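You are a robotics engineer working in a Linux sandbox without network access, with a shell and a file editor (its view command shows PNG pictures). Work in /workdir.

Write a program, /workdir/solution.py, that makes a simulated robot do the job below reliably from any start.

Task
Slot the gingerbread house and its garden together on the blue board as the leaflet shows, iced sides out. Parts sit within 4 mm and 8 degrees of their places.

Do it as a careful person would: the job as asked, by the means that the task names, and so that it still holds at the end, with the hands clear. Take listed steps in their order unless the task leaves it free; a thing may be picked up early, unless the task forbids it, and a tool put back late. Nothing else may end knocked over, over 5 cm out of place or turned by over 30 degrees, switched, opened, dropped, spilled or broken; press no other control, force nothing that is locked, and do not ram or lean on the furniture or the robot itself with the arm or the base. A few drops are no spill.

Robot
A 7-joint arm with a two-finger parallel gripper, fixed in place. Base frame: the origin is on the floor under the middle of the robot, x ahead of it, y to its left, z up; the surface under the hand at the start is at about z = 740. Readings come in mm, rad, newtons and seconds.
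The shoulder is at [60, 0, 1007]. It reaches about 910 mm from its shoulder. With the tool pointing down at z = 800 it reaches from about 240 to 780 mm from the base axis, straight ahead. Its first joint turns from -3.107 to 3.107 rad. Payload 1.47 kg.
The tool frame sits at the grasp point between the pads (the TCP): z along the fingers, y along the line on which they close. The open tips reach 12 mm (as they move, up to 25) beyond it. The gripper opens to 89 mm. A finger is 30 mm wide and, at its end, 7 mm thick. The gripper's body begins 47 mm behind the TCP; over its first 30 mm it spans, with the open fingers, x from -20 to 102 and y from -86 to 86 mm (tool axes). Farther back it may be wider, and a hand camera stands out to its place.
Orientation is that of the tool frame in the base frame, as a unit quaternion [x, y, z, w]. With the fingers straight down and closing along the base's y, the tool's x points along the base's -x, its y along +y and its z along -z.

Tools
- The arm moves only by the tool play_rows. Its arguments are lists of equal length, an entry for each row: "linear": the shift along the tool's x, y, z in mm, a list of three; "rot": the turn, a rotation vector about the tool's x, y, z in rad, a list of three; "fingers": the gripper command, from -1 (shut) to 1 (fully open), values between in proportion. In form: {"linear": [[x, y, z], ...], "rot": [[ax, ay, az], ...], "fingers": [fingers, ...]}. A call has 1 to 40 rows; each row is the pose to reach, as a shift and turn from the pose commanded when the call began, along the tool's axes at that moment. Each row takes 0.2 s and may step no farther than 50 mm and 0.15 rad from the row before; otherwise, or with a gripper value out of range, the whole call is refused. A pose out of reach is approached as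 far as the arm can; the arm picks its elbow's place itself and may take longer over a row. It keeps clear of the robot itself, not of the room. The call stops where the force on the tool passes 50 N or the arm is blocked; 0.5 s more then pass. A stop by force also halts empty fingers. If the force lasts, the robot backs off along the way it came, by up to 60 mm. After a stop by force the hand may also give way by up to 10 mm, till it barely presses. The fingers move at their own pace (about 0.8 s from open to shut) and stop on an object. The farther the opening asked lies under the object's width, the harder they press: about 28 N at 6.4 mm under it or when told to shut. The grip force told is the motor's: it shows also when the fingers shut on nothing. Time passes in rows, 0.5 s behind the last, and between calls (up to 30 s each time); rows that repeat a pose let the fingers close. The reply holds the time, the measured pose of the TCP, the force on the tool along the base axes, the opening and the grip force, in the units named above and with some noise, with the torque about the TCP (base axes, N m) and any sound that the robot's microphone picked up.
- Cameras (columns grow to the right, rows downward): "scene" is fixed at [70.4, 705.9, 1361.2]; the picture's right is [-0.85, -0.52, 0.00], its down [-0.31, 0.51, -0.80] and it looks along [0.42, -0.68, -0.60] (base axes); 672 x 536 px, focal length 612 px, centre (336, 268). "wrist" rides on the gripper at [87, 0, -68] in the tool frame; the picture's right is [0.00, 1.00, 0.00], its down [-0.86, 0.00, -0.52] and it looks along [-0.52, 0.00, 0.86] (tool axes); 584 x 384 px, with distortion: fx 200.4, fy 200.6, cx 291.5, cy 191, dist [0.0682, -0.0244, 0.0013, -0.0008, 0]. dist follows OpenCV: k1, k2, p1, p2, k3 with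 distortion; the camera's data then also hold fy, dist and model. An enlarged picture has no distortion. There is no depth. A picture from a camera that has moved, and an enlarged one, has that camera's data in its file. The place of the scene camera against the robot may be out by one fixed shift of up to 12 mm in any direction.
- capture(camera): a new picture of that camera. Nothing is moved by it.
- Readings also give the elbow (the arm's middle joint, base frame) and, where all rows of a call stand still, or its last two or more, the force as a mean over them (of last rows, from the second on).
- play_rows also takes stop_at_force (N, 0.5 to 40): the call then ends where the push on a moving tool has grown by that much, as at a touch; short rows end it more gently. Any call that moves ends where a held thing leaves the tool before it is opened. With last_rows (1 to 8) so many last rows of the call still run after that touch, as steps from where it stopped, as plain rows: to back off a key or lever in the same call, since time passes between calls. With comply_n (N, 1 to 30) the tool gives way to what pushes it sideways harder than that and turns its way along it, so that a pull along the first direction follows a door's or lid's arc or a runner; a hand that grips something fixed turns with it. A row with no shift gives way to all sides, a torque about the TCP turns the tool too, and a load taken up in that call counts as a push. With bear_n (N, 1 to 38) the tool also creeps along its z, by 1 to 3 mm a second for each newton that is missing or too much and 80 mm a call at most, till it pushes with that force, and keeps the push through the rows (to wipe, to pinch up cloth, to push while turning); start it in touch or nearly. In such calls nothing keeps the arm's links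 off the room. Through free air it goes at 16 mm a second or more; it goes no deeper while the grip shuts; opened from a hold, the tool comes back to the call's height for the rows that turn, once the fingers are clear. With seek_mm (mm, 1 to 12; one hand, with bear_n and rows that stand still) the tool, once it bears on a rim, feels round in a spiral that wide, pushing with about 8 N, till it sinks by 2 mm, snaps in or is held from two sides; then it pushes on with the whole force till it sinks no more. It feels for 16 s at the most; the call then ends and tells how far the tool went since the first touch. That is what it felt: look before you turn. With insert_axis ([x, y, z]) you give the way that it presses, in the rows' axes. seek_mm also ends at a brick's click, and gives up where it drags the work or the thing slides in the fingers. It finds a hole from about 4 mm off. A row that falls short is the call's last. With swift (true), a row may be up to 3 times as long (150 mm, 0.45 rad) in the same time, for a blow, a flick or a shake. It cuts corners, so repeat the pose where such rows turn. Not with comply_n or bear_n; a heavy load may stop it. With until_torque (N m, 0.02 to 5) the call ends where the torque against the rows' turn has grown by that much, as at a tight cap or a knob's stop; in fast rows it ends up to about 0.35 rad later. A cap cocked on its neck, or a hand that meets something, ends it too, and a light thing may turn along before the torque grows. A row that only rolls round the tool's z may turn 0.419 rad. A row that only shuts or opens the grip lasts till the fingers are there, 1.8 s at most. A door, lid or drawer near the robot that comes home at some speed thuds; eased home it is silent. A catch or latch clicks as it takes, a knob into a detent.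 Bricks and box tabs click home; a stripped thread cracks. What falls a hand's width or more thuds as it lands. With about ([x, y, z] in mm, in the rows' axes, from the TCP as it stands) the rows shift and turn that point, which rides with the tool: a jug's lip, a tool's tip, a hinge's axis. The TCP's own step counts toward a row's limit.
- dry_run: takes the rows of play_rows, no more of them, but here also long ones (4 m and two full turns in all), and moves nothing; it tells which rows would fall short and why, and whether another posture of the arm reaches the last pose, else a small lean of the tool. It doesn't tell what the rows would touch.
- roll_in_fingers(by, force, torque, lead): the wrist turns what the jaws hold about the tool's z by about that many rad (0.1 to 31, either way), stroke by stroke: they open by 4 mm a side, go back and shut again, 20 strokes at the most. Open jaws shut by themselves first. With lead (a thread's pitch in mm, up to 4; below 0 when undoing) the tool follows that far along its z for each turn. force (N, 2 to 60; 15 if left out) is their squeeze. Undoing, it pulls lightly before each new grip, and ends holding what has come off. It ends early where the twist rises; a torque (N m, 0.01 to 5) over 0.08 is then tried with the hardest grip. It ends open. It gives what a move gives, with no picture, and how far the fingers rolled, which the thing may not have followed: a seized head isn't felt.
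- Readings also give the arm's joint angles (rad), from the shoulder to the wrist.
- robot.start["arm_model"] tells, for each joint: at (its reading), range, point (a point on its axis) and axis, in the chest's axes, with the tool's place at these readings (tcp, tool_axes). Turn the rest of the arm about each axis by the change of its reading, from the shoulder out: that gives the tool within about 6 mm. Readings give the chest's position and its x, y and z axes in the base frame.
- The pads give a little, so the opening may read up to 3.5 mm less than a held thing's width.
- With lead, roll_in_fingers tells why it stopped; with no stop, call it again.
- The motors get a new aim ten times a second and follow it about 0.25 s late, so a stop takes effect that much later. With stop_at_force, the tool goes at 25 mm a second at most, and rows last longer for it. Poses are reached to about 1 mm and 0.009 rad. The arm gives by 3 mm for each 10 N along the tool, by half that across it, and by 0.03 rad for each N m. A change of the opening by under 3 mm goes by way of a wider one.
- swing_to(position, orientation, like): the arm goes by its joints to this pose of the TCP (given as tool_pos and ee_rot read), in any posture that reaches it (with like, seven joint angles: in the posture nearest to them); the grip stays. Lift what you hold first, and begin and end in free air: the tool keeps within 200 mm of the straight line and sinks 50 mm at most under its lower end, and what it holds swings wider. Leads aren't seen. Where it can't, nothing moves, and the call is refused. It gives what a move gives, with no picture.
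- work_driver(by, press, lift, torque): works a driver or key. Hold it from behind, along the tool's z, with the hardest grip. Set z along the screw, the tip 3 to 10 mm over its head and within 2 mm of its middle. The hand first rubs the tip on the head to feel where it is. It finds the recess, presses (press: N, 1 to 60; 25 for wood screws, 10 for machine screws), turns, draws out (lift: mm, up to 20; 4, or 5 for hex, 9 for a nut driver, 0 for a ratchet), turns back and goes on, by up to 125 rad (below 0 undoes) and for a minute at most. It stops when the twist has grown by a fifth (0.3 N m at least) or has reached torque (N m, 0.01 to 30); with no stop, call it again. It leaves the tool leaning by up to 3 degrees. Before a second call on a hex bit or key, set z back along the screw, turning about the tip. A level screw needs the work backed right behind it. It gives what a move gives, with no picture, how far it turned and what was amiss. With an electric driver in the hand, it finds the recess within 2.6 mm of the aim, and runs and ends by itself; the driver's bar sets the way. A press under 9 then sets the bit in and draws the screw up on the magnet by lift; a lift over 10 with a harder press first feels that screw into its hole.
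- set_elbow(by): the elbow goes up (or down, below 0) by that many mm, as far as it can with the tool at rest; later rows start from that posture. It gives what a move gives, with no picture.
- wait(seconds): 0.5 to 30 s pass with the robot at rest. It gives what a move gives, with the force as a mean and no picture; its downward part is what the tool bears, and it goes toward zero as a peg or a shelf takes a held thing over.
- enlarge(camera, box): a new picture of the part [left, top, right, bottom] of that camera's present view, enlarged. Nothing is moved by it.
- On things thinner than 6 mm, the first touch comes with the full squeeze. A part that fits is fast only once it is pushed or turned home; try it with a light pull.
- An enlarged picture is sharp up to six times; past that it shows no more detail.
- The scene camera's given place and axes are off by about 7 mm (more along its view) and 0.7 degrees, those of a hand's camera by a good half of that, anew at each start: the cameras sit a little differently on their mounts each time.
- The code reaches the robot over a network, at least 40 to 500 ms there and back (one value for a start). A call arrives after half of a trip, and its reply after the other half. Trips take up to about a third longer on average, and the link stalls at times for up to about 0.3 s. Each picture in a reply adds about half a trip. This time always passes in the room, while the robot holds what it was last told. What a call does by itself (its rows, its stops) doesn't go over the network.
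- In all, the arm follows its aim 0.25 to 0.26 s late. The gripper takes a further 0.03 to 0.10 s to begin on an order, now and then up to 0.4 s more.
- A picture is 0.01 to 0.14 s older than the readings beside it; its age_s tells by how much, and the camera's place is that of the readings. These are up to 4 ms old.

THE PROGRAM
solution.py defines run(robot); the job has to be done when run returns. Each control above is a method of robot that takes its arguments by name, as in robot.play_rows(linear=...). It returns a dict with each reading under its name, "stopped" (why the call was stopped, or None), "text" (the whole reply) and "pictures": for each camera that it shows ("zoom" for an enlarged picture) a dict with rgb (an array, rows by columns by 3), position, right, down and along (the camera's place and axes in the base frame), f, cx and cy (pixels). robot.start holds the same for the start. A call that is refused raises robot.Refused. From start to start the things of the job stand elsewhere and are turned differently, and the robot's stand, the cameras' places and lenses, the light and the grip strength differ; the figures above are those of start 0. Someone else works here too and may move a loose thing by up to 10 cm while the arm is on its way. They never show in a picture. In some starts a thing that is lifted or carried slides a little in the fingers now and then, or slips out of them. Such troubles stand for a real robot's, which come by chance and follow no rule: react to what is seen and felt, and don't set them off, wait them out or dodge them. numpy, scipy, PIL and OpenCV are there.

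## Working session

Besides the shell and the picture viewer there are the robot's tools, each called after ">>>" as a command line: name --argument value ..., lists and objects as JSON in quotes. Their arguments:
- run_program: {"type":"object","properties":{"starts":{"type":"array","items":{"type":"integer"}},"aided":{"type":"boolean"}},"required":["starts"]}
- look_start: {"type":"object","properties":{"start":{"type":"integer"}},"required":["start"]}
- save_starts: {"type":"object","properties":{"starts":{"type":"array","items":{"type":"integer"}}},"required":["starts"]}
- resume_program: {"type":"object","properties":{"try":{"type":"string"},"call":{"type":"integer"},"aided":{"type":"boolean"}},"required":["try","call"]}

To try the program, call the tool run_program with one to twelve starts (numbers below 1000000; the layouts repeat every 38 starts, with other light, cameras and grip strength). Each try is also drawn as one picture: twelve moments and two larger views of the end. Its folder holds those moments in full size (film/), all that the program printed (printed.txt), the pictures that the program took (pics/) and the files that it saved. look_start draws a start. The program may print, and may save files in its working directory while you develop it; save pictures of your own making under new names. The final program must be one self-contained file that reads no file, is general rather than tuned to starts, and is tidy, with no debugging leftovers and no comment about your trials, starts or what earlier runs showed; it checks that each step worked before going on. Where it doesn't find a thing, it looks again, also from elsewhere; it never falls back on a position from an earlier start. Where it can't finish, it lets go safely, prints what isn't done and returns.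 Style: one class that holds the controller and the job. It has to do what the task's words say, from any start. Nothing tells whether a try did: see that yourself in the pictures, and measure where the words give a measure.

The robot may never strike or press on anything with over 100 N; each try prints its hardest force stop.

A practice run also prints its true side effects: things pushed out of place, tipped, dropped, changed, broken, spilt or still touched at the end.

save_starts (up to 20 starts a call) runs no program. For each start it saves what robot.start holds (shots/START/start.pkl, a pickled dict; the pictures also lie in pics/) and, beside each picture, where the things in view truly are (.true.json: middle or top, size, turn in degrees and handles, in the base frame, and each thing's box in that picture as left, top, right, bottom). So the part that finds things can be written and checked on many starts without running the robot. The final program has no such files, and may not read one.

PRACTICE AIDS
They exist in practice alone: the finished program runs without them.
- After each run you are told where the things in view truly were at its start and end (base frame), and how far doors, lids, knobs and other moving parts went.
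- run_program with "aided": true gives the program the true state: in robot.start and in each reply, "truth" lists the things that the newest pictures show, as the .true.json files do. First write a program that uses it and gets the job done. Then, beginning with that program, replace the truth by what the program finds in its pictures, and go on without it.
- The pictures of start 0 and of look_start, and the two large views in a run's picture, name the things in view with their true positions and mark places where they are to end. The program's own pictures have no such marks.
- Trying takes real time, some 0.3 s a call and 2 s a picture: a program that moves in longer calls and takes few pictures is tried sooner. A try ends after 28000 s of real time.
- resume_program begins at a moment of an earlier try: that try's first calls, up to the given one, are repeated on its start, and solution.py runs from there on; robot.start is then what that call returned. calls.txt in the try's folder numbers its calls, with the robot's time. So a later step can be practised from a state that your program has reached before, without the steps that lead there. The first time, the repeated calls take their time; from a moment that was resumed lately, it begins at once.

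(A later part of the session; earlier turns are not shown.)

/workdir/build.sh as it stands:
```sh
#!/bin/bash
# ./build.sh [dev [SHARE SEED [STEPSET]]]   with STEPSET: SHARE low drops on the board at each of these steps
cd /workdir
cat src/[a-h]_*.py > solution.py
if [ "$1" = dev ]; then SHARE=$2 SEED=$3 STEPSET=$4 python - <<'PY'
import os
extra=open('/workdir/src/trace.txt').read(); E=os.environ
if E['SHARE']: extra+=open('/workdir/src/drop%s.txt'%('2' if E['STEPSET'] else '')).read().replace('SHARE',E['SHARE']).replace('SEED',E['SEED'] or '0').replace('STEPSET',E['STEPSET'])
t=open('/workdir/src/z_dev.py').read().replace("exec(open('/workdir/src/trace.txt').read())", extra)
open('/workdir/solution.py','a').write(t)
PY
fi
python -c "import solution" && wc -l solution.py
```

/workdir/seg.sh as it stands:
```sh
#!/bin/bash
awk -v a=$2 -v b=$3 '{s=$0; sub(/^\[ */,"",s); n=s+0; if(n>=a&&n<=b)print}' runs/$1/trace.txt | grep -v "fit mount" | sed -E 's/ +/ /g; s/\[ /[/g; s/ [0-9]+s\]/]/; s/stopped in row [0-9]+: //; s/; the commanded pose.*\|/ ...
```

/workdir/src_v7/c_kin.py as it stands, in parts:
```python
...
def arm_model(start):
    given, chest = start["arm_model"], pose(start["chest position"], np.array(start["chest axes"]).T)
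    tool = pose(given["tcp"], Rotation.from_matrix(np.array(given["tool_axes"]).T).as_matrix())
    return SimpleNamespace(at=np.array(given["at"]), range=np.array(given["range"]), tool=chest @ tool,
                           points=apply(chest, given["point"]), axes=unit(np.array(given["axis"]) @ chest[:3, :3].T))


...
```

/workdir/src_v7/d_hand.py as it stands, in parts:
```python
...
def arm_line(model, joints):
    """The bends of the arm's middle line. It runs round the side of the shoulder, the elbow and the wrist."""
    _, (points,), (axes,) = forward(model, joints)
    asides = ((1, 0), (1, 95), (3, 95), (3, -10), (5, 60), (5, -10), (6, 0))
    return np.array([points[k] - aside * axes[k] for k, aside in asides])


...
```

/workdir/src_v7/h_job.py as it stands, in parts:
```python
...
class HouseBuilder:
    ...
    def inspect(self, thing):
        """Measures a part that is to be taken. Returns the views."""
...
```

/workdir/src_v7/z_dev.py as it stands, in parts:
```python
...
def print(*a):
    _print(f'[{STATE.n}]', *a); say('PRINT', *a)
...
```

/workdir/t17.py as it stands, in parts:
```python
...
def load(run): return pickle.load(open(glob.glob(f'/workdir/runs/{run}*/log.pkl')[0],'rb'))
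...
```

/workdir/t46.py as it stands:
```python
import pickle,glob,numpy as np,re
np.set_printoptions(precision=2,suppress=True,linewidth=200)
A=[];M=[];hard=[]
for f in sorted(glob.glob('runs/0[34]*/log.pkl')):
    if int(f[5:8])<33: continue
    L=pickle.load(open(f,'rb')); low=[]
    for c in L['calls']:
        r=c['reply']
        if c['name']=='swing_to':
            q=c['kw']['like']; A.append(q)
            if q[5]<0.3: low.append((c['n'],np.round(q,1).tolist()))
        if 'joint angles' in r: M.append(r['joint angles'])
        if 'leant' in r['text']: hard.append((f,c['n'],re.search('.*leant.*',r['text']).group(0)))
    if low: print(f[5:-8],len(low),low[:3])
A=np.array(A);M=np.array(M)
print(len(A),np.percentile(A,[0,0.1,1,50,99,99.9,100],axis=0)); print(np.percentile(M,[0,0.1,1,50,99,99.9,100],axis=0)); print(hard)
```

View /workdir/runs/044_start99/film.png

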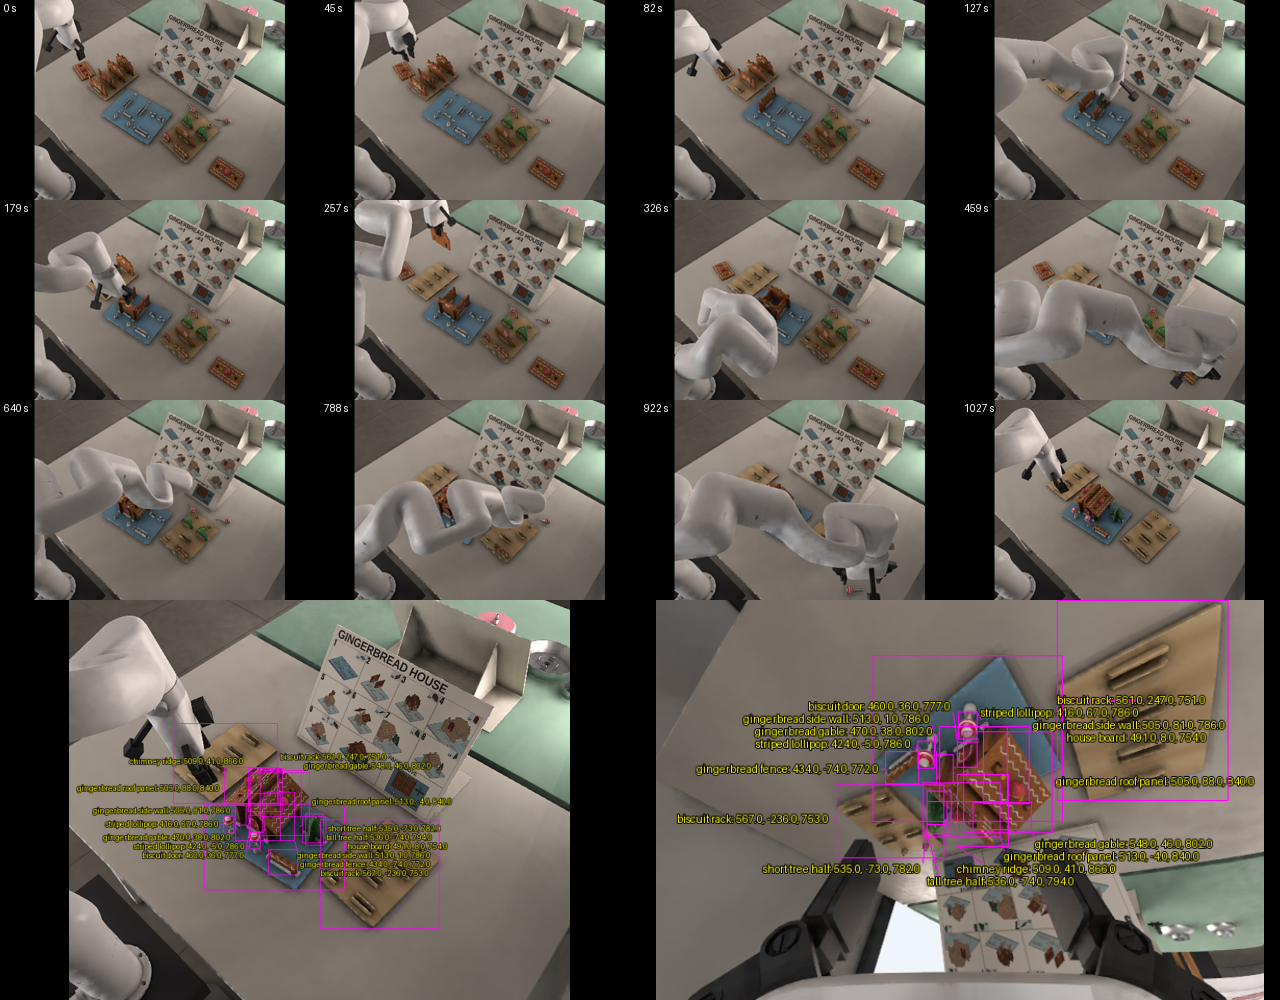

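```bash
cd /workdir && python - <<'E'
from ed import *
import inspect
print(inspect.getsource(sub))
E
python t46.py | tail -22
```

```text
def sub(path, old, new, count=1):
    path='/workdir/src/'+path; s=open(path).read(); assert s.count(old)>=1, (path, old); open(path,'w').write(s.replace(old,new,count))

042_start99 2 [(466, [-0.6, -0.4, -0.2, 2.5, -0.9, 0.2, -0.0]), (577, [-1.0, 0.0, 0.2, 2.4, 0.3, 0.0, -0.3])]
043_start19 2 [(349, [0.4, -0.3, 0.4, 2.8, 0.1, -0.1, 0.1]), (405, [0.4, -0.3, 0.5, 2.7, 0.1, -0.1, 0.1])]
043_start24 13 [(310, [-1.7, -1.1, 0.9, 2.7, -1.8, -1.3, -1.4]), (312, [-0.7, -0.7, 0.2, 2.5, -0.9, 0.1, 0.1]), (314, [-0.7, -0.7, 0.2, 2.5, -0.9, 0.1, 0.1])]
043_start81 2 [(398, [-0.8, -0.2, -0.3, 2.5, -0.5, 0.0, 0.9]), (564, [0.5, -0.2, 0.4, 2.6, -0.1, 0.0, 0.2])]
044_start11 1 [(371, [-1.2, 0.4, 0.5, 1.9, 1.0, 0.2, -1.3])]
044_start24 3 [(136, [0.3, -1.0, -0.5, 2.6, 1.0, -0.2, 2.0]), (137, [1.3, -1.2, -1.1, 2.4, 1.7, -1.3, 1.2]), (426, [-0.2, -0.6, 0.7, 2.3, -0.7, -0.1, -0.1])]
044_start99 3 [(166, [0.8, -0.7, -0.6, 2.6, 1.1, -0.4, 1.9]), (167, [1.8, -1.1, -1.0, 2.5, 1.8, -1.3, 1.3]), (179, [0.6, -0.8, -0.3, 2.6, 1.0, -0.1, 2.0])]
5722 [[-2.74 -1.17 -1.76  0.8  -1.91 -1.33 -3.02]
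 [-2.64 -1.1  -1.18  0.82 -1.12 -0.84 -2.99]
 [-1.28 -0.8  -0.62  0.84 -0.61  0.03 -2.82]
 [-0.01  0.07  0.    1.98  0.    1.09 -0.  ]
 [ 1.    0.86  0.88  2.8   0.71  1.79  2.78]
 [ 1.67  0.92  1.98  2.92  1.07  2.09  2.95]
 [ 2.22  1.01  2.27  2.97  1.76  2.29  3.  ]]
[[-2.81 -1.25 -3.08  0.53 -2.43 -1.48 -3.08]
 [-2.63 -1.15 -2.02  0.72 -2.06 -1.24 -3.01]
 [-1.41 -0.86 -0.78  0.83 -1.17 -0.55 -2.85]
 [-0.05  0.16  0.    2.03  0.    1.02 -0.01]
 [ 1.02  1.05  1.12  2.96  1.24  1.79  2.85]
 [ 2.04  1.23  2.39  3.06  2.03  2.09  3.04]
 [ 3.06  1.4   2.77  3.16  2.68  2.29  3.08]]
[('runs/043_start24/log.pkl', 310, 'the forearm leant on something, up to 35 N'), ('runs/043_start24/log.pkl', 311, 'the forearm leant on something, up to 11 N'), ('runs/043_start24/log.pkl', 314, 'the forearm leant on something, up to 14 N'), ('runs/043_start24/log.pkl', 322, 'the forearm leant on something, up to 54 N'), ('runs/043_start24/log.pkl', 324, 'the forearm leant on something, up to 19 N')]
```

```bash
cd /workdir && python - <<'E'
import pickle,numpy as np
np.set_printoptions(precision=2,suppress=True,linewidth=200)
for f,a,b in (('runs/044_start24',130,152),('runs/044_start99',160,182),('runs/043_start24',305,326)):
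    L=pickle.load(open(f+'/log.pkl','rb'))
    print(f)
    for c in L['calls']:
        if a<=c['n']<=b:
            r=c['reply']
            print(c['n'],c['name'],np.array(r.get('tool_pos',[])),np.array(r.get('joint angles',[])),np.array(r.get('elbow',[])), np.array(c['kw']['like']) if c['name']=='swing_to' else '', 'LEANT' if 'leant' in r['text'] else '')
E
./seg.sh 044_start24 128 150 | cut -c1-170 | head -40
```

```text
runs/044_start24
130 wait [ 462.9 -123.4  964.9] [-0.23 -0.1  -0.13  2.15  0.11  1.17  1.35] [  80.7   -9.2 1304.5]  
131 enlarge [] [] []  
132 enlarge [] [] []  
133 play_rows [ 311.3 -162.8  950.4] [-0.72 -0.81  0.07  2.81  0.22  0.92  2.89] [ -71.3  118.5 1250.5]  
134 wait [ 311.6 -162.8  950.1] [-0.72 -0.8   0.07  2.81  0.22  0.92  2.89] [ -69.7  117.5 1247.7]  
135 enlarge [] [] []  
136 swing_to [ 440.2 -215.  1233.9] [ 0.28 -0.99 -0.53  2.65  0.81 -0.2   2.16] [-144.9  -86.9 1204.2] [ 0.29 -0.98 -0.51  2.62  0.96 -0.21  2.04] 
137 swing_to [ 404.  -198.1  955.3] [ 1.25 -1.08 -1.09  2.44  1.74 -1.24  1.18] [  29.5 -248.1 1166.4] [ 1.3  -1.17 -1.08  2.44  1.7  -1.33  1.19] 
138 play_rows [ 403.3 -197.8  956.1] [ 1.25 -1.08 -1.09  2.44  1.75 -1.24  1.17] [  24.6 -247.6 1166.2]  
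139 play_rows [ 404.3 -197.9  845.2] [ 1.29 -1.07 -1.41  2.64  1.39 -1.07  1.43] [  41.4 -258.  1153. ]  
140 wait [ 404.2 -198.   845.6] [ 1.29 -1.07 -1.4   2.64  1.39 -1.07  1.43] [  41.4 -258.  1153. ]  
141 enlarge [] [] []  
142 play_rows [ 402.7 -197.6  785.5] [ 1.37 -1.12 -1.65  2.72  1.08 -1.07  1.62] [  57.9 -272.5 1133.1]  
143 play_rows [ 402.7 -197.5  785.5] [ 1.37 -1.12 -1.65  2.72  1.08 -1.07  1.62] [  57.9 -272.5 1133.1]  
144 play_rows [ 403.5 -197.4  956.4] [ 1.24 -1.07 -1.08  2.45  1.74 -1.22  1.19] [  23.9 -245.1 1171.7]  
145 play_rows [ 599.2   38.  1266.2] [ 1.64 -0.79 -0.88  1.83  1.85 -0.65 -1.48] [ 113.9 -181.4 1236.9]  
146 play_rows [ 564.8  243.6 1348.8] [ 0.86 -0.34 -0.37  1.92  0.74  0.36 -1.28] [  40.9  -50.4 1301.8]  
147 swing_to [503.7   9.3 955.8] [ 0.32  0.06 -0.05  2.04 -0.52  1.29 -0.99] [ 130.2   18.9 1294.3] [ 0.28  0.06 -0.01  2.04 -0.52  1.3  -0.98] 
148 wait [503.6   9.1 955.8] [ 0.32  0.06 -0.06  2.04 -0.52  1.29 -0.99] [ 127.8   20.6 1295. ]  
149 enlarge [] [] []  
150 enlarge [] [] []  
151 play_rows [503.2   9.3 814.6] [ 0.3   0.3  -0.07  2.17 -0.6   0.98 -0.79] [ 191.5   37.6 1272.3]  
152 wait [503.1   9.3 814.6] [ 0.3   0.3  -0.07  2.17 -0.61  0.98 -0.79] [ 189.9   38.6 1273.2]  
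runs/044_start99
160 play_rows [ 457.6 -176.5  844.9] [ 0.18 -0.06 -0.51  2.62  1.31  0.13  1.59] [  92.1  -17.2 1299.7]  
161 wait [ 457.4 -176.3  844.7] [ 0.18 -0.06 -0.51  2.62  1.3   0.13  1.6 ] [  92.1  -17.2 1299.7]  
162 enlarge [] [] []  
163 play_rows [ 457.5 -174.3  783.9] [ 0.18  0.19 -0.52  2.51  1.92  0.24  1.04] [ 163.2  -10.1 1283.6]  
164 play_rows [ 457.5 -174.3  783.8] [ 0.18  0.19 -0.52  2.51  1.92  0.24  1.04] [ 163.2  -10.1 1283.6]  
165 play_rows [ 458.3 -176.6  953.3] [-0.28 -0.38 -0.17  2.66  0.39  0.37  2.43] [  -2.    10.2 1298.5]  
166 swing_to [ 529.2  -89.4 1149.5] [ 0.77 -0.72 -0.6   2.6   1.06 -0.45  1.88] [ -35.7 -130.6 1254.8] [ 0.77 -0.73 -0.6   2.59  1.07 -0.45  1.86] 
167 swing_to [430.8  31.9 956.2] [ 1.76 -0.98 -1.01  2.52  1.81 -1.17  1.27] [ 145.8 -215.8 1192.1] [ 1.82 -1.07 -1.03  2.52  1.76 -1.27  1.3 ] 
168 wait [431.2  31.4 956.1] [ 1.76 -0.98 -1.01  2.52  1.81 -1.17  1.27] [ 145.8 -215.8 1192.1]  
169 enlarge [] [] []  
170 enlarge [] [] []  
171 play_rows [431.4  34.  816.5] [ 1.9  -0.87 -1.5   2.81  1.22 -0.95  1.78] [ 180.8 -193.2 1200.8]  
172 wait [431.6  34.2 816.8] [ 1.9  -0.87 -1.5   2.81  1.22 -0.95  1.78] [ 180.8 -193.2 1200.8]  
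173 enlarge [] [] []  
174 enlarge [] [] []  
175 play_rows [438.3  33.3 789.4] [ 2.   -0.92 -1.68  2.82  1.   -0.99  1.9 ] [ 206.9 -191.9 1184. ]  
176 play_rows [438.5  33.3 789.6] [ 1.99 -0.91 -1.67  2.81  1.02 -0.98  1.89] [ 202.9 -193.8 1181.6]  
177 play_rows [431.5  29.9 949.2] [ 1.7  -0.95 -1.    2.56  1.79 -1.1   1.3 ] [ 135.2 -216.4 1200.4]  
178 play_rows [431.7  29.6 949. ] [ 1.7  -0.95 -1.01  2.56  1.79 -1.1   1.29] [ 134.6 -214.9 1200. ]  
179 swing_to [ 502.3   73.7 1212.2] [ 0.62 -0.77 -0.26  2.58  1.05 -0.08  1.98] [ -67.1 -107.7 1248.1] [ 0.63 -0.78 -0.27  2.59  1.01 -0.09  2.01] 
180 swing_to [400.7   6.8 950.5] [-0.44 -0.61  0.48  2.63  0.23  0.93  2.72] [ -46.8   76.9 1273.9] [-0.43 -0.61  0.47  2.63  0.22  0.92  2.72] 
181 wait [400.7   6.8 950.5] [-0.44 -0.61  0.48  2.63  0.23  0.93  2.72] [ -46.8   76.9 1273.9]  
182 enlarge [] [] []  
runs/043_start24
305 enlarge [] [] []  
306 swing_to [385.1  21.9 949.1] [ 0.06 -0.56 -0.06  2.63  0.1   0.98 -1.45] [ -47.6   -7.7 1283.2] [ 0.04 -0.56 -0.04  2.63  0.11  0.98 -1.46] 
307 wait [385.2  21.8 949.3] [ 0.06 -0.56 -0.06  2.63  0.1   0.98 -1.45] [ -47.6   -7.7 1283.2]  
308 enlarge [] [] []  
309 play_rows [ 480.2  -68.5 1233.6] [-0.81 -0.94  0.37  2.61 -1.15 -0.14 -1.17] [ -70.8  165.9 1218.8]  
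310 swing_to [ 450.8   -0.9 1129.9] [-1.19 -0.8   0.45  2.49 -1.76 -0.98 -1.4 ] [  15.3  176.5 1243.1] [-1.69 -1.12  0.87  2.7  -1.84 -1.28 -1.36] LEANT
311 wait [ 451.1   -0.7 1130.6] [-1.19 -0.8   0.45  2.49 -1.76 -0.98 -1.4 ] [  15.3  172.2 1244.7]  LEANT
312 swing_to [ 451.    -0.8 1130.5] [-1.18 -0.8   0.45  2.49 -1.76 -0.98 -1.4 ] [  15.3  172.2 1244.7] [-0.67 -0.7   0.24  2.47 -0.94  0.07  0.13] 
313 wait [ 451.1   -0.7 1130.6] [-1.18 -0.8   0.45  2.49 -1.76 -0.98 -1.4 ] [  15.3  172.2 1244.7]  
314 swing_to [ 505.2 -141.1 1240.4] [-0.68 -0.7   0.25  2.47 -0.94  0.07  0.13] [ -47.5  103.2 1264.6] [-0.67 -0.7   0.24  2.47 -0.94  0.08  0.13] LEANT
315 swing_to [396.  -67.7 949. ] [-0.18 -0.36  0.05  2.44 -0.12  1.13  1.65] [   8.7   11.8 1299.1] [-0.16 -0.36  0.04  2.44 -0.12  1.13  1.66] 
316 wait [396.3 -68.4 949.5] [-0.18 -0.36  0.05  2.44 -0.12  1.13  1.65] [   8.7   11.8 1299.1]  
317 enlarge [] [] []  
318 swing_to [397.9  21.4 949.2] [ 0.04 -0.36 -0.05  2.44  0.1   1.15 -1.77] [   7.9   -3.8 1300.1] [ 0.03 -0.36 -0.03  2.44  0.11  1.15 -1.78] 
319 wait [397.8  21.4 949.2] [ 0.04 -0.36 -0.05  2.44  0.1   1.15 -1.77] [   7.9   -3.8 1300.1]  
320 enlarge [] [] []  
321 swing_to [ 497.7  -89.2 1244.3] [-0.83 -0.87  0.42  2.57 -0.83 -0.07 -1.6 ] [ -53.8  156.6 1230.6] [-0.82 -0.86  0.41  2.57 -0.87 -0.07 -1.57] 
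322 swing_to [ 521.3  -25.6 1126.8] [-0.97 -0.84  0.63  2.62 -1.22 -0.29 -1.36] [ -23.5  173.7 1233.9] [-1.69 -1.13  0.87  2.69 -1.84 -1.29 -1.36] LEANT
323 wait [ 521.6  -25.9 1127. ] [-0.97 -0.83  0.63  2.62 -1.22 -0.28 -1.36] [ -20.3  173.5 1236.1]  
324 swing_to [394.4 -67.2 948.4] [-0.18 -0.37  0.05  2.46 -0.12  1.12  1.66] [   3.5   12.1 1299.7] [-0.17 -0.37  0.04  2.46 -0.12  1.12  1.66] LEANT
325 wait [394.5 -67.4 948.4] [-0.18 -0.37  0.05  2.46 -0.12  1.12  1.66] [   3.5   12.1 1299.7]  
326 enlarge [] [] []  
[132] slide -1.5 truth-fit [0.4 -1. 0.9]
[132] fit board moved [0.33 -0.75 -0.04] [0. -0.01 -0. ] sup 0.91/0.93 at [468. -43. 753.]
[132] fit gable moved [0.07 0.1 -0.18] [-0. -0.03 -0.04] sup 0.87/0.87 truth-fit [0.4 -1.1 1.1]
[132] fit wall moved [0.45 0.14 0.01] [0.18 0.16 -0.57] sup 0.91/0.91 truth-fit [0.2 -0.5 0.4]
[132] fit wall moved [-0.19 -0.61 0. ] [0.07 -0.08 -0.43] sup 0.82/0.74 truth-fit [0. -0.4 -0.2]
[132] icing gable 0.109 2911 expected True
[132] misfit True [0.64 0.21]
[132] do_step 4
[132] inspect door
[132] examine door
[132] REFUSED swing_to it found no way there; nothing moved {'position': [311.663075539644, -163.11675927739998, 950.4643531988614], 'like':
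[135] fit garden rack moved [-0.88 0.82 0.06] [-0.02 0.01 -0.2 ] sup 0.99/0.99 at [485. -293. 751.]
[135] fit door moved [-1.13 0.37 -0.6 ] [-0.19 -0.06 -0.05] sup 1.00/1.00 truth-fit [-0.4 -0.5 0.1]
[135] icing door 0.169 613 expected True
[135] plan_move door
[135] plan 4.8 to board w 30 open 38 back 0.0 at [-0. -23. 36.] lean 31 31 out [0. -0. 60.]
[135] pick door
[141] fit door moved [0.09 0.75 0.24] [0.9 0.05 -0.43] sup 0.99/1.00 truth-fit [-0.6 -0.2 -0.2]
[142] follow {'stop_at_force': 5} True err [-0.23 0.14 -0.11] F [-0.6, 0.7, 0.2] w 38.6 0.1
[143] follow {} True err [-0.23 0.24 -0.11] F [-0.3, 1.2, -0.3] w 30.1 10.8
[144] slot_in 
[144] REFUSED swing_to it found no way there; nothing moved {'position': [598.7713441396468, 38.07929199112417, 1266.2721804181106], 'like':
[145] REFUSED swing_to it found no way there; nothing moved {'position': [563.7440659728617, 243.93454226118, 1348.4274572724687], 'like': [
[147] line_up board
[150] slide -0.0 truth-fit [-0.5 0.4 -0.2]
[150] fit board moved [-0.45 0.45 -0.09] [0. -0.01 -0.04] sup 0.90/0.99 at [468. -43. 753.]
[150] fit door moved [-0.12 0.53 0.06] [-0.09 0.03 0.09] sup 1.00/1.00 truth-fit [-0.5 1. -0.3]
[150] fit gable moved [-0.29 0.09 0.03] [0.15 -0.02 0.11] sup 0.98/0.98 truth-fit [-0.1 -0.1 0.7]
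[150] fit gable moved [0.33 -1.09 0.03] [0.08 0.25 0.12] sup 0.95/0.96 truth-fit [-0.1 0.2 1.1]
```

```bash
cd /workdir && ./build.sh >/dev/null && cat > t50.py <<'E'
import pickle,glob,numpy as np,solution as S
np.set_printoptions(precision=2,suppress=True,linewidth=220)
rows=[]
for f in sorted(glob.glob('runs/0[34]*/log.pkl')):
    if int(f[5:8])<30: continue
    L=pickle.load(open(f,'rb')); n=int(f.split('start')[1].split('/')[0])
    try: st=pickle.load(open(f'shots/{n%38}/start.pkl','rb'))
    except Exception as e: print(e); continue
    m=S.arm_model(L['start']) if 'start' in L and 'arm_model' in L['start'] else S.arm_model(st)
    for c in L['calls']:
        r=c['reply']
        if 'joint angles' in r and c['name']!='wait':
            q=np.array(r['joint angles'])
            if q[3]<2.3: continue
            b=S.arm_line(m,q)
            fore=np.linspace(b[3:-1],b[4:],12).reshape(-1,3)
            sh=m.points[1]
            col=np.linspace(sh,sh-(0,0,300),16)
            d=np.linalg.norm(fore[:,None]-col,axis=2).min()
            up=np.linspace(b[0],b[1],6)
            d2=np.linalg.norm(fore[:,None]-up,axis=2).min()
            rows.append((d,d2,'leant' in r['text'],f[5:-8],c['n'],c['name'],q))
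print(len(rows))
for key in (0,1):
    for r in sorted(rows,key=lambda r:r[key])[:22]: print(round(r[0]),round(r[1]),*r[2:])
    print()
for r in rows:
    if r[2]: print(round(r[0]),round(r[1]),*r[2:])
E
python t50.py
```

```text
5454
94 94 False 038_start81 655 play_rows [-0.53 -0.88  0.42  3.07  1.16  0.59  2.88]
95 95 False 038_start81 615 play_rows [-0.58 -0.89  0.47  3.06  1.2   0.63  2.86]
95 95 False 038_start81 631 play_rows [-0.54 -0.88  0.44  3.06  1.18  0.6   2.88]
96 96 False 038_start81 355 play_rows [-0.57 -0.89  0.46  3.06  1.18  0.62  2.88]
96 96 False 038_start81 379 play_rows [-0.56 -0.87  0.44  3.06  1.17  0.61  2.87]
96 96 False 038_start81 639 play_rows [-0.55 -0.87  0.43  3.06  1.16  0.6   2.87]
97 97 False 038_start81 647 play_rows [-0.54 -0.87  0.43  3.06  1.16  0.6   2.88]
97 97 False 038_start81 607 play_rows [-0.64 -0.91  0.53  3.05  1.24  0.67  2.84]
97 97 False 038_start81 339 play_rows [-0.61 -0.9   0.49  3.05  1.2   0.65  2.87]
97 97 False 038_start81 623 play_rows [-0.58 -0.88  0.47  3.05  1.2   0.62  2.86]
97 97 False 038_start81 331 play_rows [-0.64 -0.91  0.53  3.05  1.23  0.66  2.86]
97 97 False 038_start81 421 play_rows [-0.65 -0.91  0.52  3.05  1.22  0.68  2.85]
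98 98 False 038_start81 563 play_rows [-0.65 -0.94  0.51  3.05  1.2   0.71  2.86]
98 98 False 038_start81 445 play_rows [-0.62 -0.9   0.5   3.05  1.22  0.66  2.85]
98 98 False 038_start81 347 play_rows [-0.58 -0.87  0.47  3.05  1.19  0.62  2.87]
98 98 False 038_start81 371 play_rows [-0.56 -0.86  0.45  3.05  1.18  0.61  2.87]
98 98 False 038_start81 469 play_rows [-0.62 -0.9   0.49  3.05  1.2   0.66  2.85]
98 98 False 038_start81 363 play_rows [-0.58 -0.87  0.45  3.05  1.18  0.61  2.86]
99 99 False 038_start81 515 play_rows [-0.71 -0.96  0.57  3.04  1.24  0.75  2.84]
99 99 False 038_start81 539 play_rows [-0.67 -0.95  0.54  3.05  1.22  0.72  2.87]
99 99 False 038_start81 429 play_rows [-0.65 -0.9   0.51  3.05  1.21  0.68  2.84]
99 99 False 038_start81 531 play_rows [-0.7  -0.95  0.55  3.04  1.23  0.74  2.85]

117 38 False 031_start28 606 play_rows [-0.22 -0.34 -1.06  3.02  0.92  0.52 -2.47]
117 38 False 031_start28 607 play_rows [-0.22 -0.34 -1.06  3.02  0.91  0.52 -2.47]
118 45 False 034_start80 314 play_rows [ 1.13 -0.58 -1.55  3.08  0.51 -0.43 -1.28]
118 45 False 034_start80 315 play_rows [ 1.13 -0.58 -1.55  3.08  0.51 -0.43 -1.28]
145 57 False 034_start80 321 play_rows [ 1.3  -0.94 -1.42  2.93  0.77 -0.43  1.42]
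123 65 False 031_start28 603 play_rows [-0.69 -0.63 -0.69  3.06  0.5   0.71 -2.04]
107 66 False 034_start80 311 play_rows [ 0.25 -0.52 -0.56  3.09  0.66  0.01 -1.2 ]
156 68 False 038_start88 450 play_rows [ 1.43 -0.48 -1.33  2.93  0.48 -0.38  2.17]
153 73 False 034_start80 325 play_rows [ 1.4  -1.05 -1.61  2.91  0.66 -0.54  1.37]
153 73 False 034_start80 326 play_rows [ 1.41 -1.05 -1.62  2.91  0.65 -0.54  1.37]
162 75 False 044_start99 171 play_rows [ 1.9  -0.87 -1.5   2.81  1.22 -0.95  1.78]
150 82 False 044_start30 259 play_rows [ 0.7  -0.41 -0.85  2.93  0.61 -0.1  -1.59]
163 83 False 044_start99 175 play_rows [ 2.   -0.92 -1.68  2.82  1.   -0.99  1.9 ]
151 83 False 044_start30 258 play_rows [ 0.7  -0.41 -0.86  2.93  0.61 -0.1  -1.6 ]
165 84 False 044_start99 176 play_rows [ 1.99 -0.91 -1.67  2.81  1.02 -0.98  1.89]
161 86 False 038_start88 454 play_rows [ 1.71 -0.58 -1.66  2.92  0.41 -0.53  2.12]
161 86 False 038_start88 455 play_rows [ 1.71 -0.58 -1.66  2.92  0.41 -0.53  2.12]
108 93 False 038_start85 217 play_rows [-0.33 -1.01 -0.1   3.16  0.29  0.85 -0.15]
94 94 False 038_start81 655 play_rows [-0.53 -0.88  0.42  3.07  1.16  0.59  2.88]
109 94 False 038_start85 216 play_rows [-0.34 -1.01 -0.1   3.16  0.28  0.85 -0.15]
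95 95 False 038_start81 615 play_rows [-0.58 -0.89  0.47  3.06  1.2   0.63  2.86]
95 95 False 038_start81 631 play_rows [-0.54 -0.88  0.44  3.06  1.18  0.6   2.88]

278 278 True 043_start24 310 swing_to [-1.19 -0.8   0.45  2.49 -1.76 -0.98 -1.4 ]
278 278 True 043_start24 314 swing_to [-0.68 -0.7   0.25  2.47 -0.94  0.07  0.13]
261 261 True 043_start24 322 swing_to [-0.97 -0.84  0.63  2.62 -1.22 -0.29 -1.36]
266 266 True 043_start24 324 swing_to [-0.18 -0.37  0.05  2.46 -0.12  1.12  1.66]
```

```bash
cd /workdir && python - <<'E'
import pickle,numpy as np,solution as S
np.set_printoptions(precision=0,suppress=True,linewidth=220)
L=pickle.load(open('runs/043_start24/log.pkl','rb'))
print(L.keys())
m=S.arm_model(pickle.load(open('shots/24/start.pkl','rb')))
for c in L['calls']:
    if c['n'] in (309,310,311,312,314,321,322,323,324):
        r=c['reply']; q=np.array(r['joint angles'])
        print(c['n'],c['name'],S.arm_line(m,q).tolist().__repr__()[:0],S.arm_line(m,q).ravel())
        print('   ',r['text'].replace('\n',' | ')[:700])
E
ls runs/043_start24/pics | awk -F_ '$1>=300 && $1<=330' ; ls runs/043_start24/film; grep -n -E "^ *(309|310|322) " runs/043_start24/calls.txt | cut -c1-200
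```

```text
dict_keys(['calls', 'fits', 'views', 'plans', 'searches'])
309 play_rows  [  60.   -0. 1007.   -9.  -66. 1007. -120.   87. 1247.  -65.  171. 1216.  229.  -31. 1308.  227.  -19. 1239.  349.    0. 1249.]
    time: 558.3 | tool_pos: [480.2, -68.5, 1233.6] | ee_rot: [0.365, 0.648, 0.02, 0.668] | ft_force: [0.1, 0.5, 0.9] | torque: [0.0, -0.02, -0.05] | grip_width: 88.7 | gripper_force: 0.1 | joint angles: [-0.806, -0.942, 0.372, 2.611, -1.145, -0.136, -1.169] | elbow: [-70.8, 165.9, 1218.8] | joints allow a turn about the tool's z of: [0.0, -2.094] | chest position: [-0.1, 0.0, 1007.0] | chest axes: [[1.0, 0.0, 0.0], [0.0, 1.0, -0.0001], [0.0, 0.0001, 1.0]]
310 swing_to  [  60.   -0. 1007.  -28.  -36. 1007.  -54.  115. 1274.   22.  180. 1241.  275.  -79. 1313.  242.  -91. 1253.  321.  -10. 1204.]
    time: 560.2 | tool_pos: [450.8, -0.9, 1129.9] | ee_rot: [-0.021, 0.863, 0.02, 0.505] | ft_force: [-0.8, 0.6, -0.2] | torque: [-0.02, -0.03, 0.03] | grip_width: 88.7 | gripper_force: 0.2 | joint angles: [-1.187, -0.803, 0.45, 2.494, -1.756, -0.979, -1.401] | elbow: [15.3, 176.5, 1243.1] | the forearm leant on something, up to 35 N | chest position: [-0.2, -0.1, 1007.0] | chest axes: [[1.0, 0.0, 0.0001], [0.0, 1.0, 0.0], [-0.0001, 0.0, 1.0]] | hardest press of base, trunk or arm so far: 33 N | stops so far: 1 | stopped: the arm was blocked; the commanded pose is now the measured one
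311 wait  [  60.   -0. 1007.  -28.  -36. 1007.  -54.  115. 1274.   21.  179. 1241.  275.  -78. 1313.  242.  -91. 1253.  321.  -10. 1204.]
    time: 561.2 | tool_pos: [451.1, -0.7, 1130.6] | ee_rot: [-0.02, 0.862, 0.02, 0.506] | ft_force: [0.7, -0.4, 0.4] | mean force: [0.28, -0.17, -0.16] | torque: [0.01, -0.02, 0.02] | grip_width: 88.7 | gripper_force: 0.0 | joint angles: [-1.185, -0.803, 0.449, 2.494, -1.756, -0.977, -1.401] | elbow: [15.3, 172.2, 1244.7] | the forearm leant on something, up to 11 N | chest position: [-0.1, -0.1, 1007.0] | chest axes: [[1.0, 0.0, 0.0], [0.0, 1.0, 0.0], [0.0, 0.0, 1.0]] | hardest press of base, trunk or arm so far: 33 N | stops so far: 1
312 swing_to  [  60.   -0. 1007.  -28.  -36. 1007.  -55.  114. 1274.   21.  179. 1241.  275.  -78. 1313.  242.  -91. 1253.  320.  -10. 1204.]
    time: 562.1 | tool_pos: [451.0, -0.8, 1130.5] | ee_rot: [-0.02, 0.862, 0.02, 0.506] | ft_force: [-0.2, -0.2, -0.1] | torque: [-0.02, 0.01, -0.05] | grip_width: 88.7 | gripper_force: 0.0 | joint angles: [-1.183, -0.803, 0.447, 2.494, -1.758, -0.976, -1.401] | elbow: [15.3, 172.2, 1244.7] | chest position: [-0.1, -0.1, 1007.0] | chest axes: [[1.0, 0.0, 0.0], [0.0, 1.0, 0.0], [0.0, 0.0, 1.0]] | hardest press of base, trunk or arm so far: 33 N | stops so far: 2 | stopped: the arm was blocked (forearm on the robot's body); the commanded pose is now the measured one
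314 swing_to  [  60.   -0. 1007.   -0.  -74. 1007.  -93.   22. 1279.  -44.  114. 1262.  258.  -89. 1319.  262.  -55. 1258.  385.  -60. 1276.]
    time: 565.7 | tool_pos: [505.2, -141.1, 1240.4] | ee_rot: [0.772, 0.155, 0.434, 0.438] | ft_force: [0.7, 0.4, 0.4] | torque: [-0.03, 0.01, -0.02] | grip_width: 88.7 | gripper_force: 0.1 | joint angles: [-0.682, -0.702, 0.251, 2.47, -0.935, 0.073, 0.126] | elbow: [-47.5, 103.2, 1264.6] | the forearm leant on something, up to 14 N | chest position: [-0.1, -0.1, 1007.0] | chest axes: [[1.0, 0.0, 0.0], [0.0, 1.0, 0.0], [0.0, 0.0, 1.0]] | hardest press of base, trunk or arm so far: 33 N | stops so far: 2
321 swing_to  [  60.   -0. 1007.  -10.  -64. 1007. -101.   79. 1263.  -49.  165. 1230.  242.  -48. 1302.  249.  -18. 1239.  370.  -15. 1265.]
    time: 607.3 | tool_pos: [497.7, -89.2, 1244.3] | ee_rot: [0.341, 0.674, -0.045, 0.654] | ft_force: [0.5, -0.5, 0.4] | torque: [0.0, -0.02, -0.01] | grip_width: 88.7 | gripper_force: 0.1 | joint angles: [-0.831, -0.867, 0.422, 2.571, -0.831, -0.072, -1.599] | elbow: [-53.8, 156.6, 1230.6] | chest position: [-0.1, -0.1, 1007.0] | chest axes: [[1.0, 0.0, 0.0], [0.0, 1.0, 0.0], [0.0, 0.0, 1.0]] | hardest press of base, trunk or arm so far: 33 N | stops so far: 2
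322 swing_to  [  60.   -0. 1007.  -19.  -53. 1007.  -63.   99. 1276.  -16.  181. 1231.  293.  -18. 1261.  272.  -12. 1194.  388.   25. 1172.]
    time: 608.8 | tool_pos: [521.3, -25.6, 1126.8] | ee_rot: [0.217, 0.778, -0.056, 0.588] | ft_force: [-0.3, 0.5, -0.7] | torque: [0.06, -0.02, 0.02] | grip_width: 88.7 | gripper_force: 0.0 | joint angles: [-0.974, -0.836, 0.63, 2.621, -1.215, -0.286, -1.365] | elbow: [-23.5, 173.7, 1233.9] | the forearm leant on something, up to 54 N | chest position: [-0.1, -0.1, 1007.0] | chest axes: [[1.0, 0.0, 0.0], [0.0, 1.0, 0.0], [0.0, 0.0, 1.0]] | hardest press of base, trunk or arm so far: 48 N | stops so far: 3 | stopped: the arm was blocked; the commanded pose is now the measured one
323 wait  [  60.   -0. 1007.  -18.  -54. 1007.  -63.   98. 1277.  -17.  180. 1231.  293.  -18. 1261.  273.  -12. 1195.  388.   25. 1173.]
    time: 609.8 | tool_pos: [521.6, -25.9, 1127.0] | ee_rot: [0.217, 0.778, -0.055, 0.587] | ft_force: [-0.6, 0.1, 0.9] | mean force: [-0.06, 0.15, -0.05] | torque: [0.0, -0.02, -0.02] | grip_width: 88.7 | gripper_force: 0.1 | joint angles: [-0.97, -0.833, 0.628, 2.62, -1.216, -0.283, -1.365] | elbow: [-20.3, 173.5, 1236.1] | chest position: [-0.1, -0.1, 1007.0] | chest axes: [[1.0, 0.0, 0.0], [0.0, 1.0, 0.0], [0.0, 0.0, 1.0]] | hardest press of base, trunk or arm so far: 48 N | stops so far: 3
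324 swing_to  [  60.   -0. 1007.   43.  -94. 1007.   -9.  -81. 1301.    5.   23. 1299.  333.  -92. 1206.  338.  -23. 1197.  406.  -50. 1097.]
    time: 614.0 | tool_pos: [394.4, -67.2, 948.4] | ee_rot: [-0.646, 0.76, -0.021, -0.066] | ft_force: [-0.9, -0.3, 0.6] | torque: [-0.02, -0.03, 0.01] | grip_width: 88.7 | gripper_force: 0.0 | joint angles: [-0.178, -0.372, 0.052, 2.456, -0.119, 1.117, 1.658] | elbow: [3.5, 12.1, 1299.7] | the forearm leant on something, up to 19 N | chest position: [-0.1, -0.1, 1007.0] | chest axes: [[1.0, 0.0, 0.0], [0.0, 1.0, 0.0], [0.0, 0.0, 1.0]] | hardest press of base, trunk or arm so far: 48 N | stops so far: 3
302_zoom.json
302_zoom.png
307_zoom.json
307_zoom.png
320_zoom.json
320_zoom.png
323_zoom.json
323_zoom.png
326_zoom.json
326_zoom.png
330_zoom.json
330_zoom.png
00_0s.png
01_47s.png
02_94s.png
03_136s.png
04_223s.png
05_314s.png
06_490s.png
07_723s.png
08_891s.png
09_1044s.png
10_1288s.png
11_1502s.png
309:309 558.3 s play_rows
310:310 560.2 s swing_to
322:322 608.8 s swing_to
```

```bash
cd /workdir && python - <<'E'
import pickle,glob,numpy as np
np.set_printoptions(precision=2,suppress=True,linewidth=220)
rows=[]
for f in sorted(glob.glob('runs/0*/log.pkl')):
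    try: L=pickle.load(open(f,'rb'))
    except Exception: continue
    for c in L['calls']:
        r=c['reply']
        if 'elbow' in r and c['name'] in('swing_to','play_rows'): rows.append((np.array(r['elbow']),'leant' in r['text'] or "robot's body" in r['text'],f[5:-8],c['n'],c['name'],np.array(r['joint angles'])))
print(len(rows))
for r in sorted(rows,key=lambda r:-r[0][1])[:30]: print(*r)
print()
for r in rows:
    if r[1]: print(*r)
E
python - <<'E'
import pickle,glob,numpy as np
for n in (0,1,2,3,24,23):
    s=pickle.load(open(f'/workdir/shots/{n}/start.pkl','rb')); print(n,s['pictures']['scene']['position'],s['chest position'],s['elbow'])
E
```

```text
0 [  70.4  705.9 1361.2] [-0.0, -0.1, 1007.0] [38.3, -201.0, 1224.8]
1 [ 259.  -240.3 1843.9] [-0.1, -0.2, 1007.1] [83.6, 20.3, 1299.8]
2 [ -65.  1026.1 1560. ] [0.0, 0.1, 1007.1] [53.2, -14.4, 1306.4]
3 [ 394.8  542.9 1583.2] [0.1, 0.0, 1007.0] [11.6, -55.0, 1296.4]
24 [  62.4 -160.1 2226.5] [-0.1, -0.1, 1007.0] [93.8, 207.4, 1213.7]
23 [-243.6  970.5 2103. ] [0.1, -0.0, 1007.1] [77.5, -13.8, 1302.3]Traceback (most recent call last):
  File "<stdin>", line 7, in <module>
TypeError: list indices must be integers or slices, not str
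```

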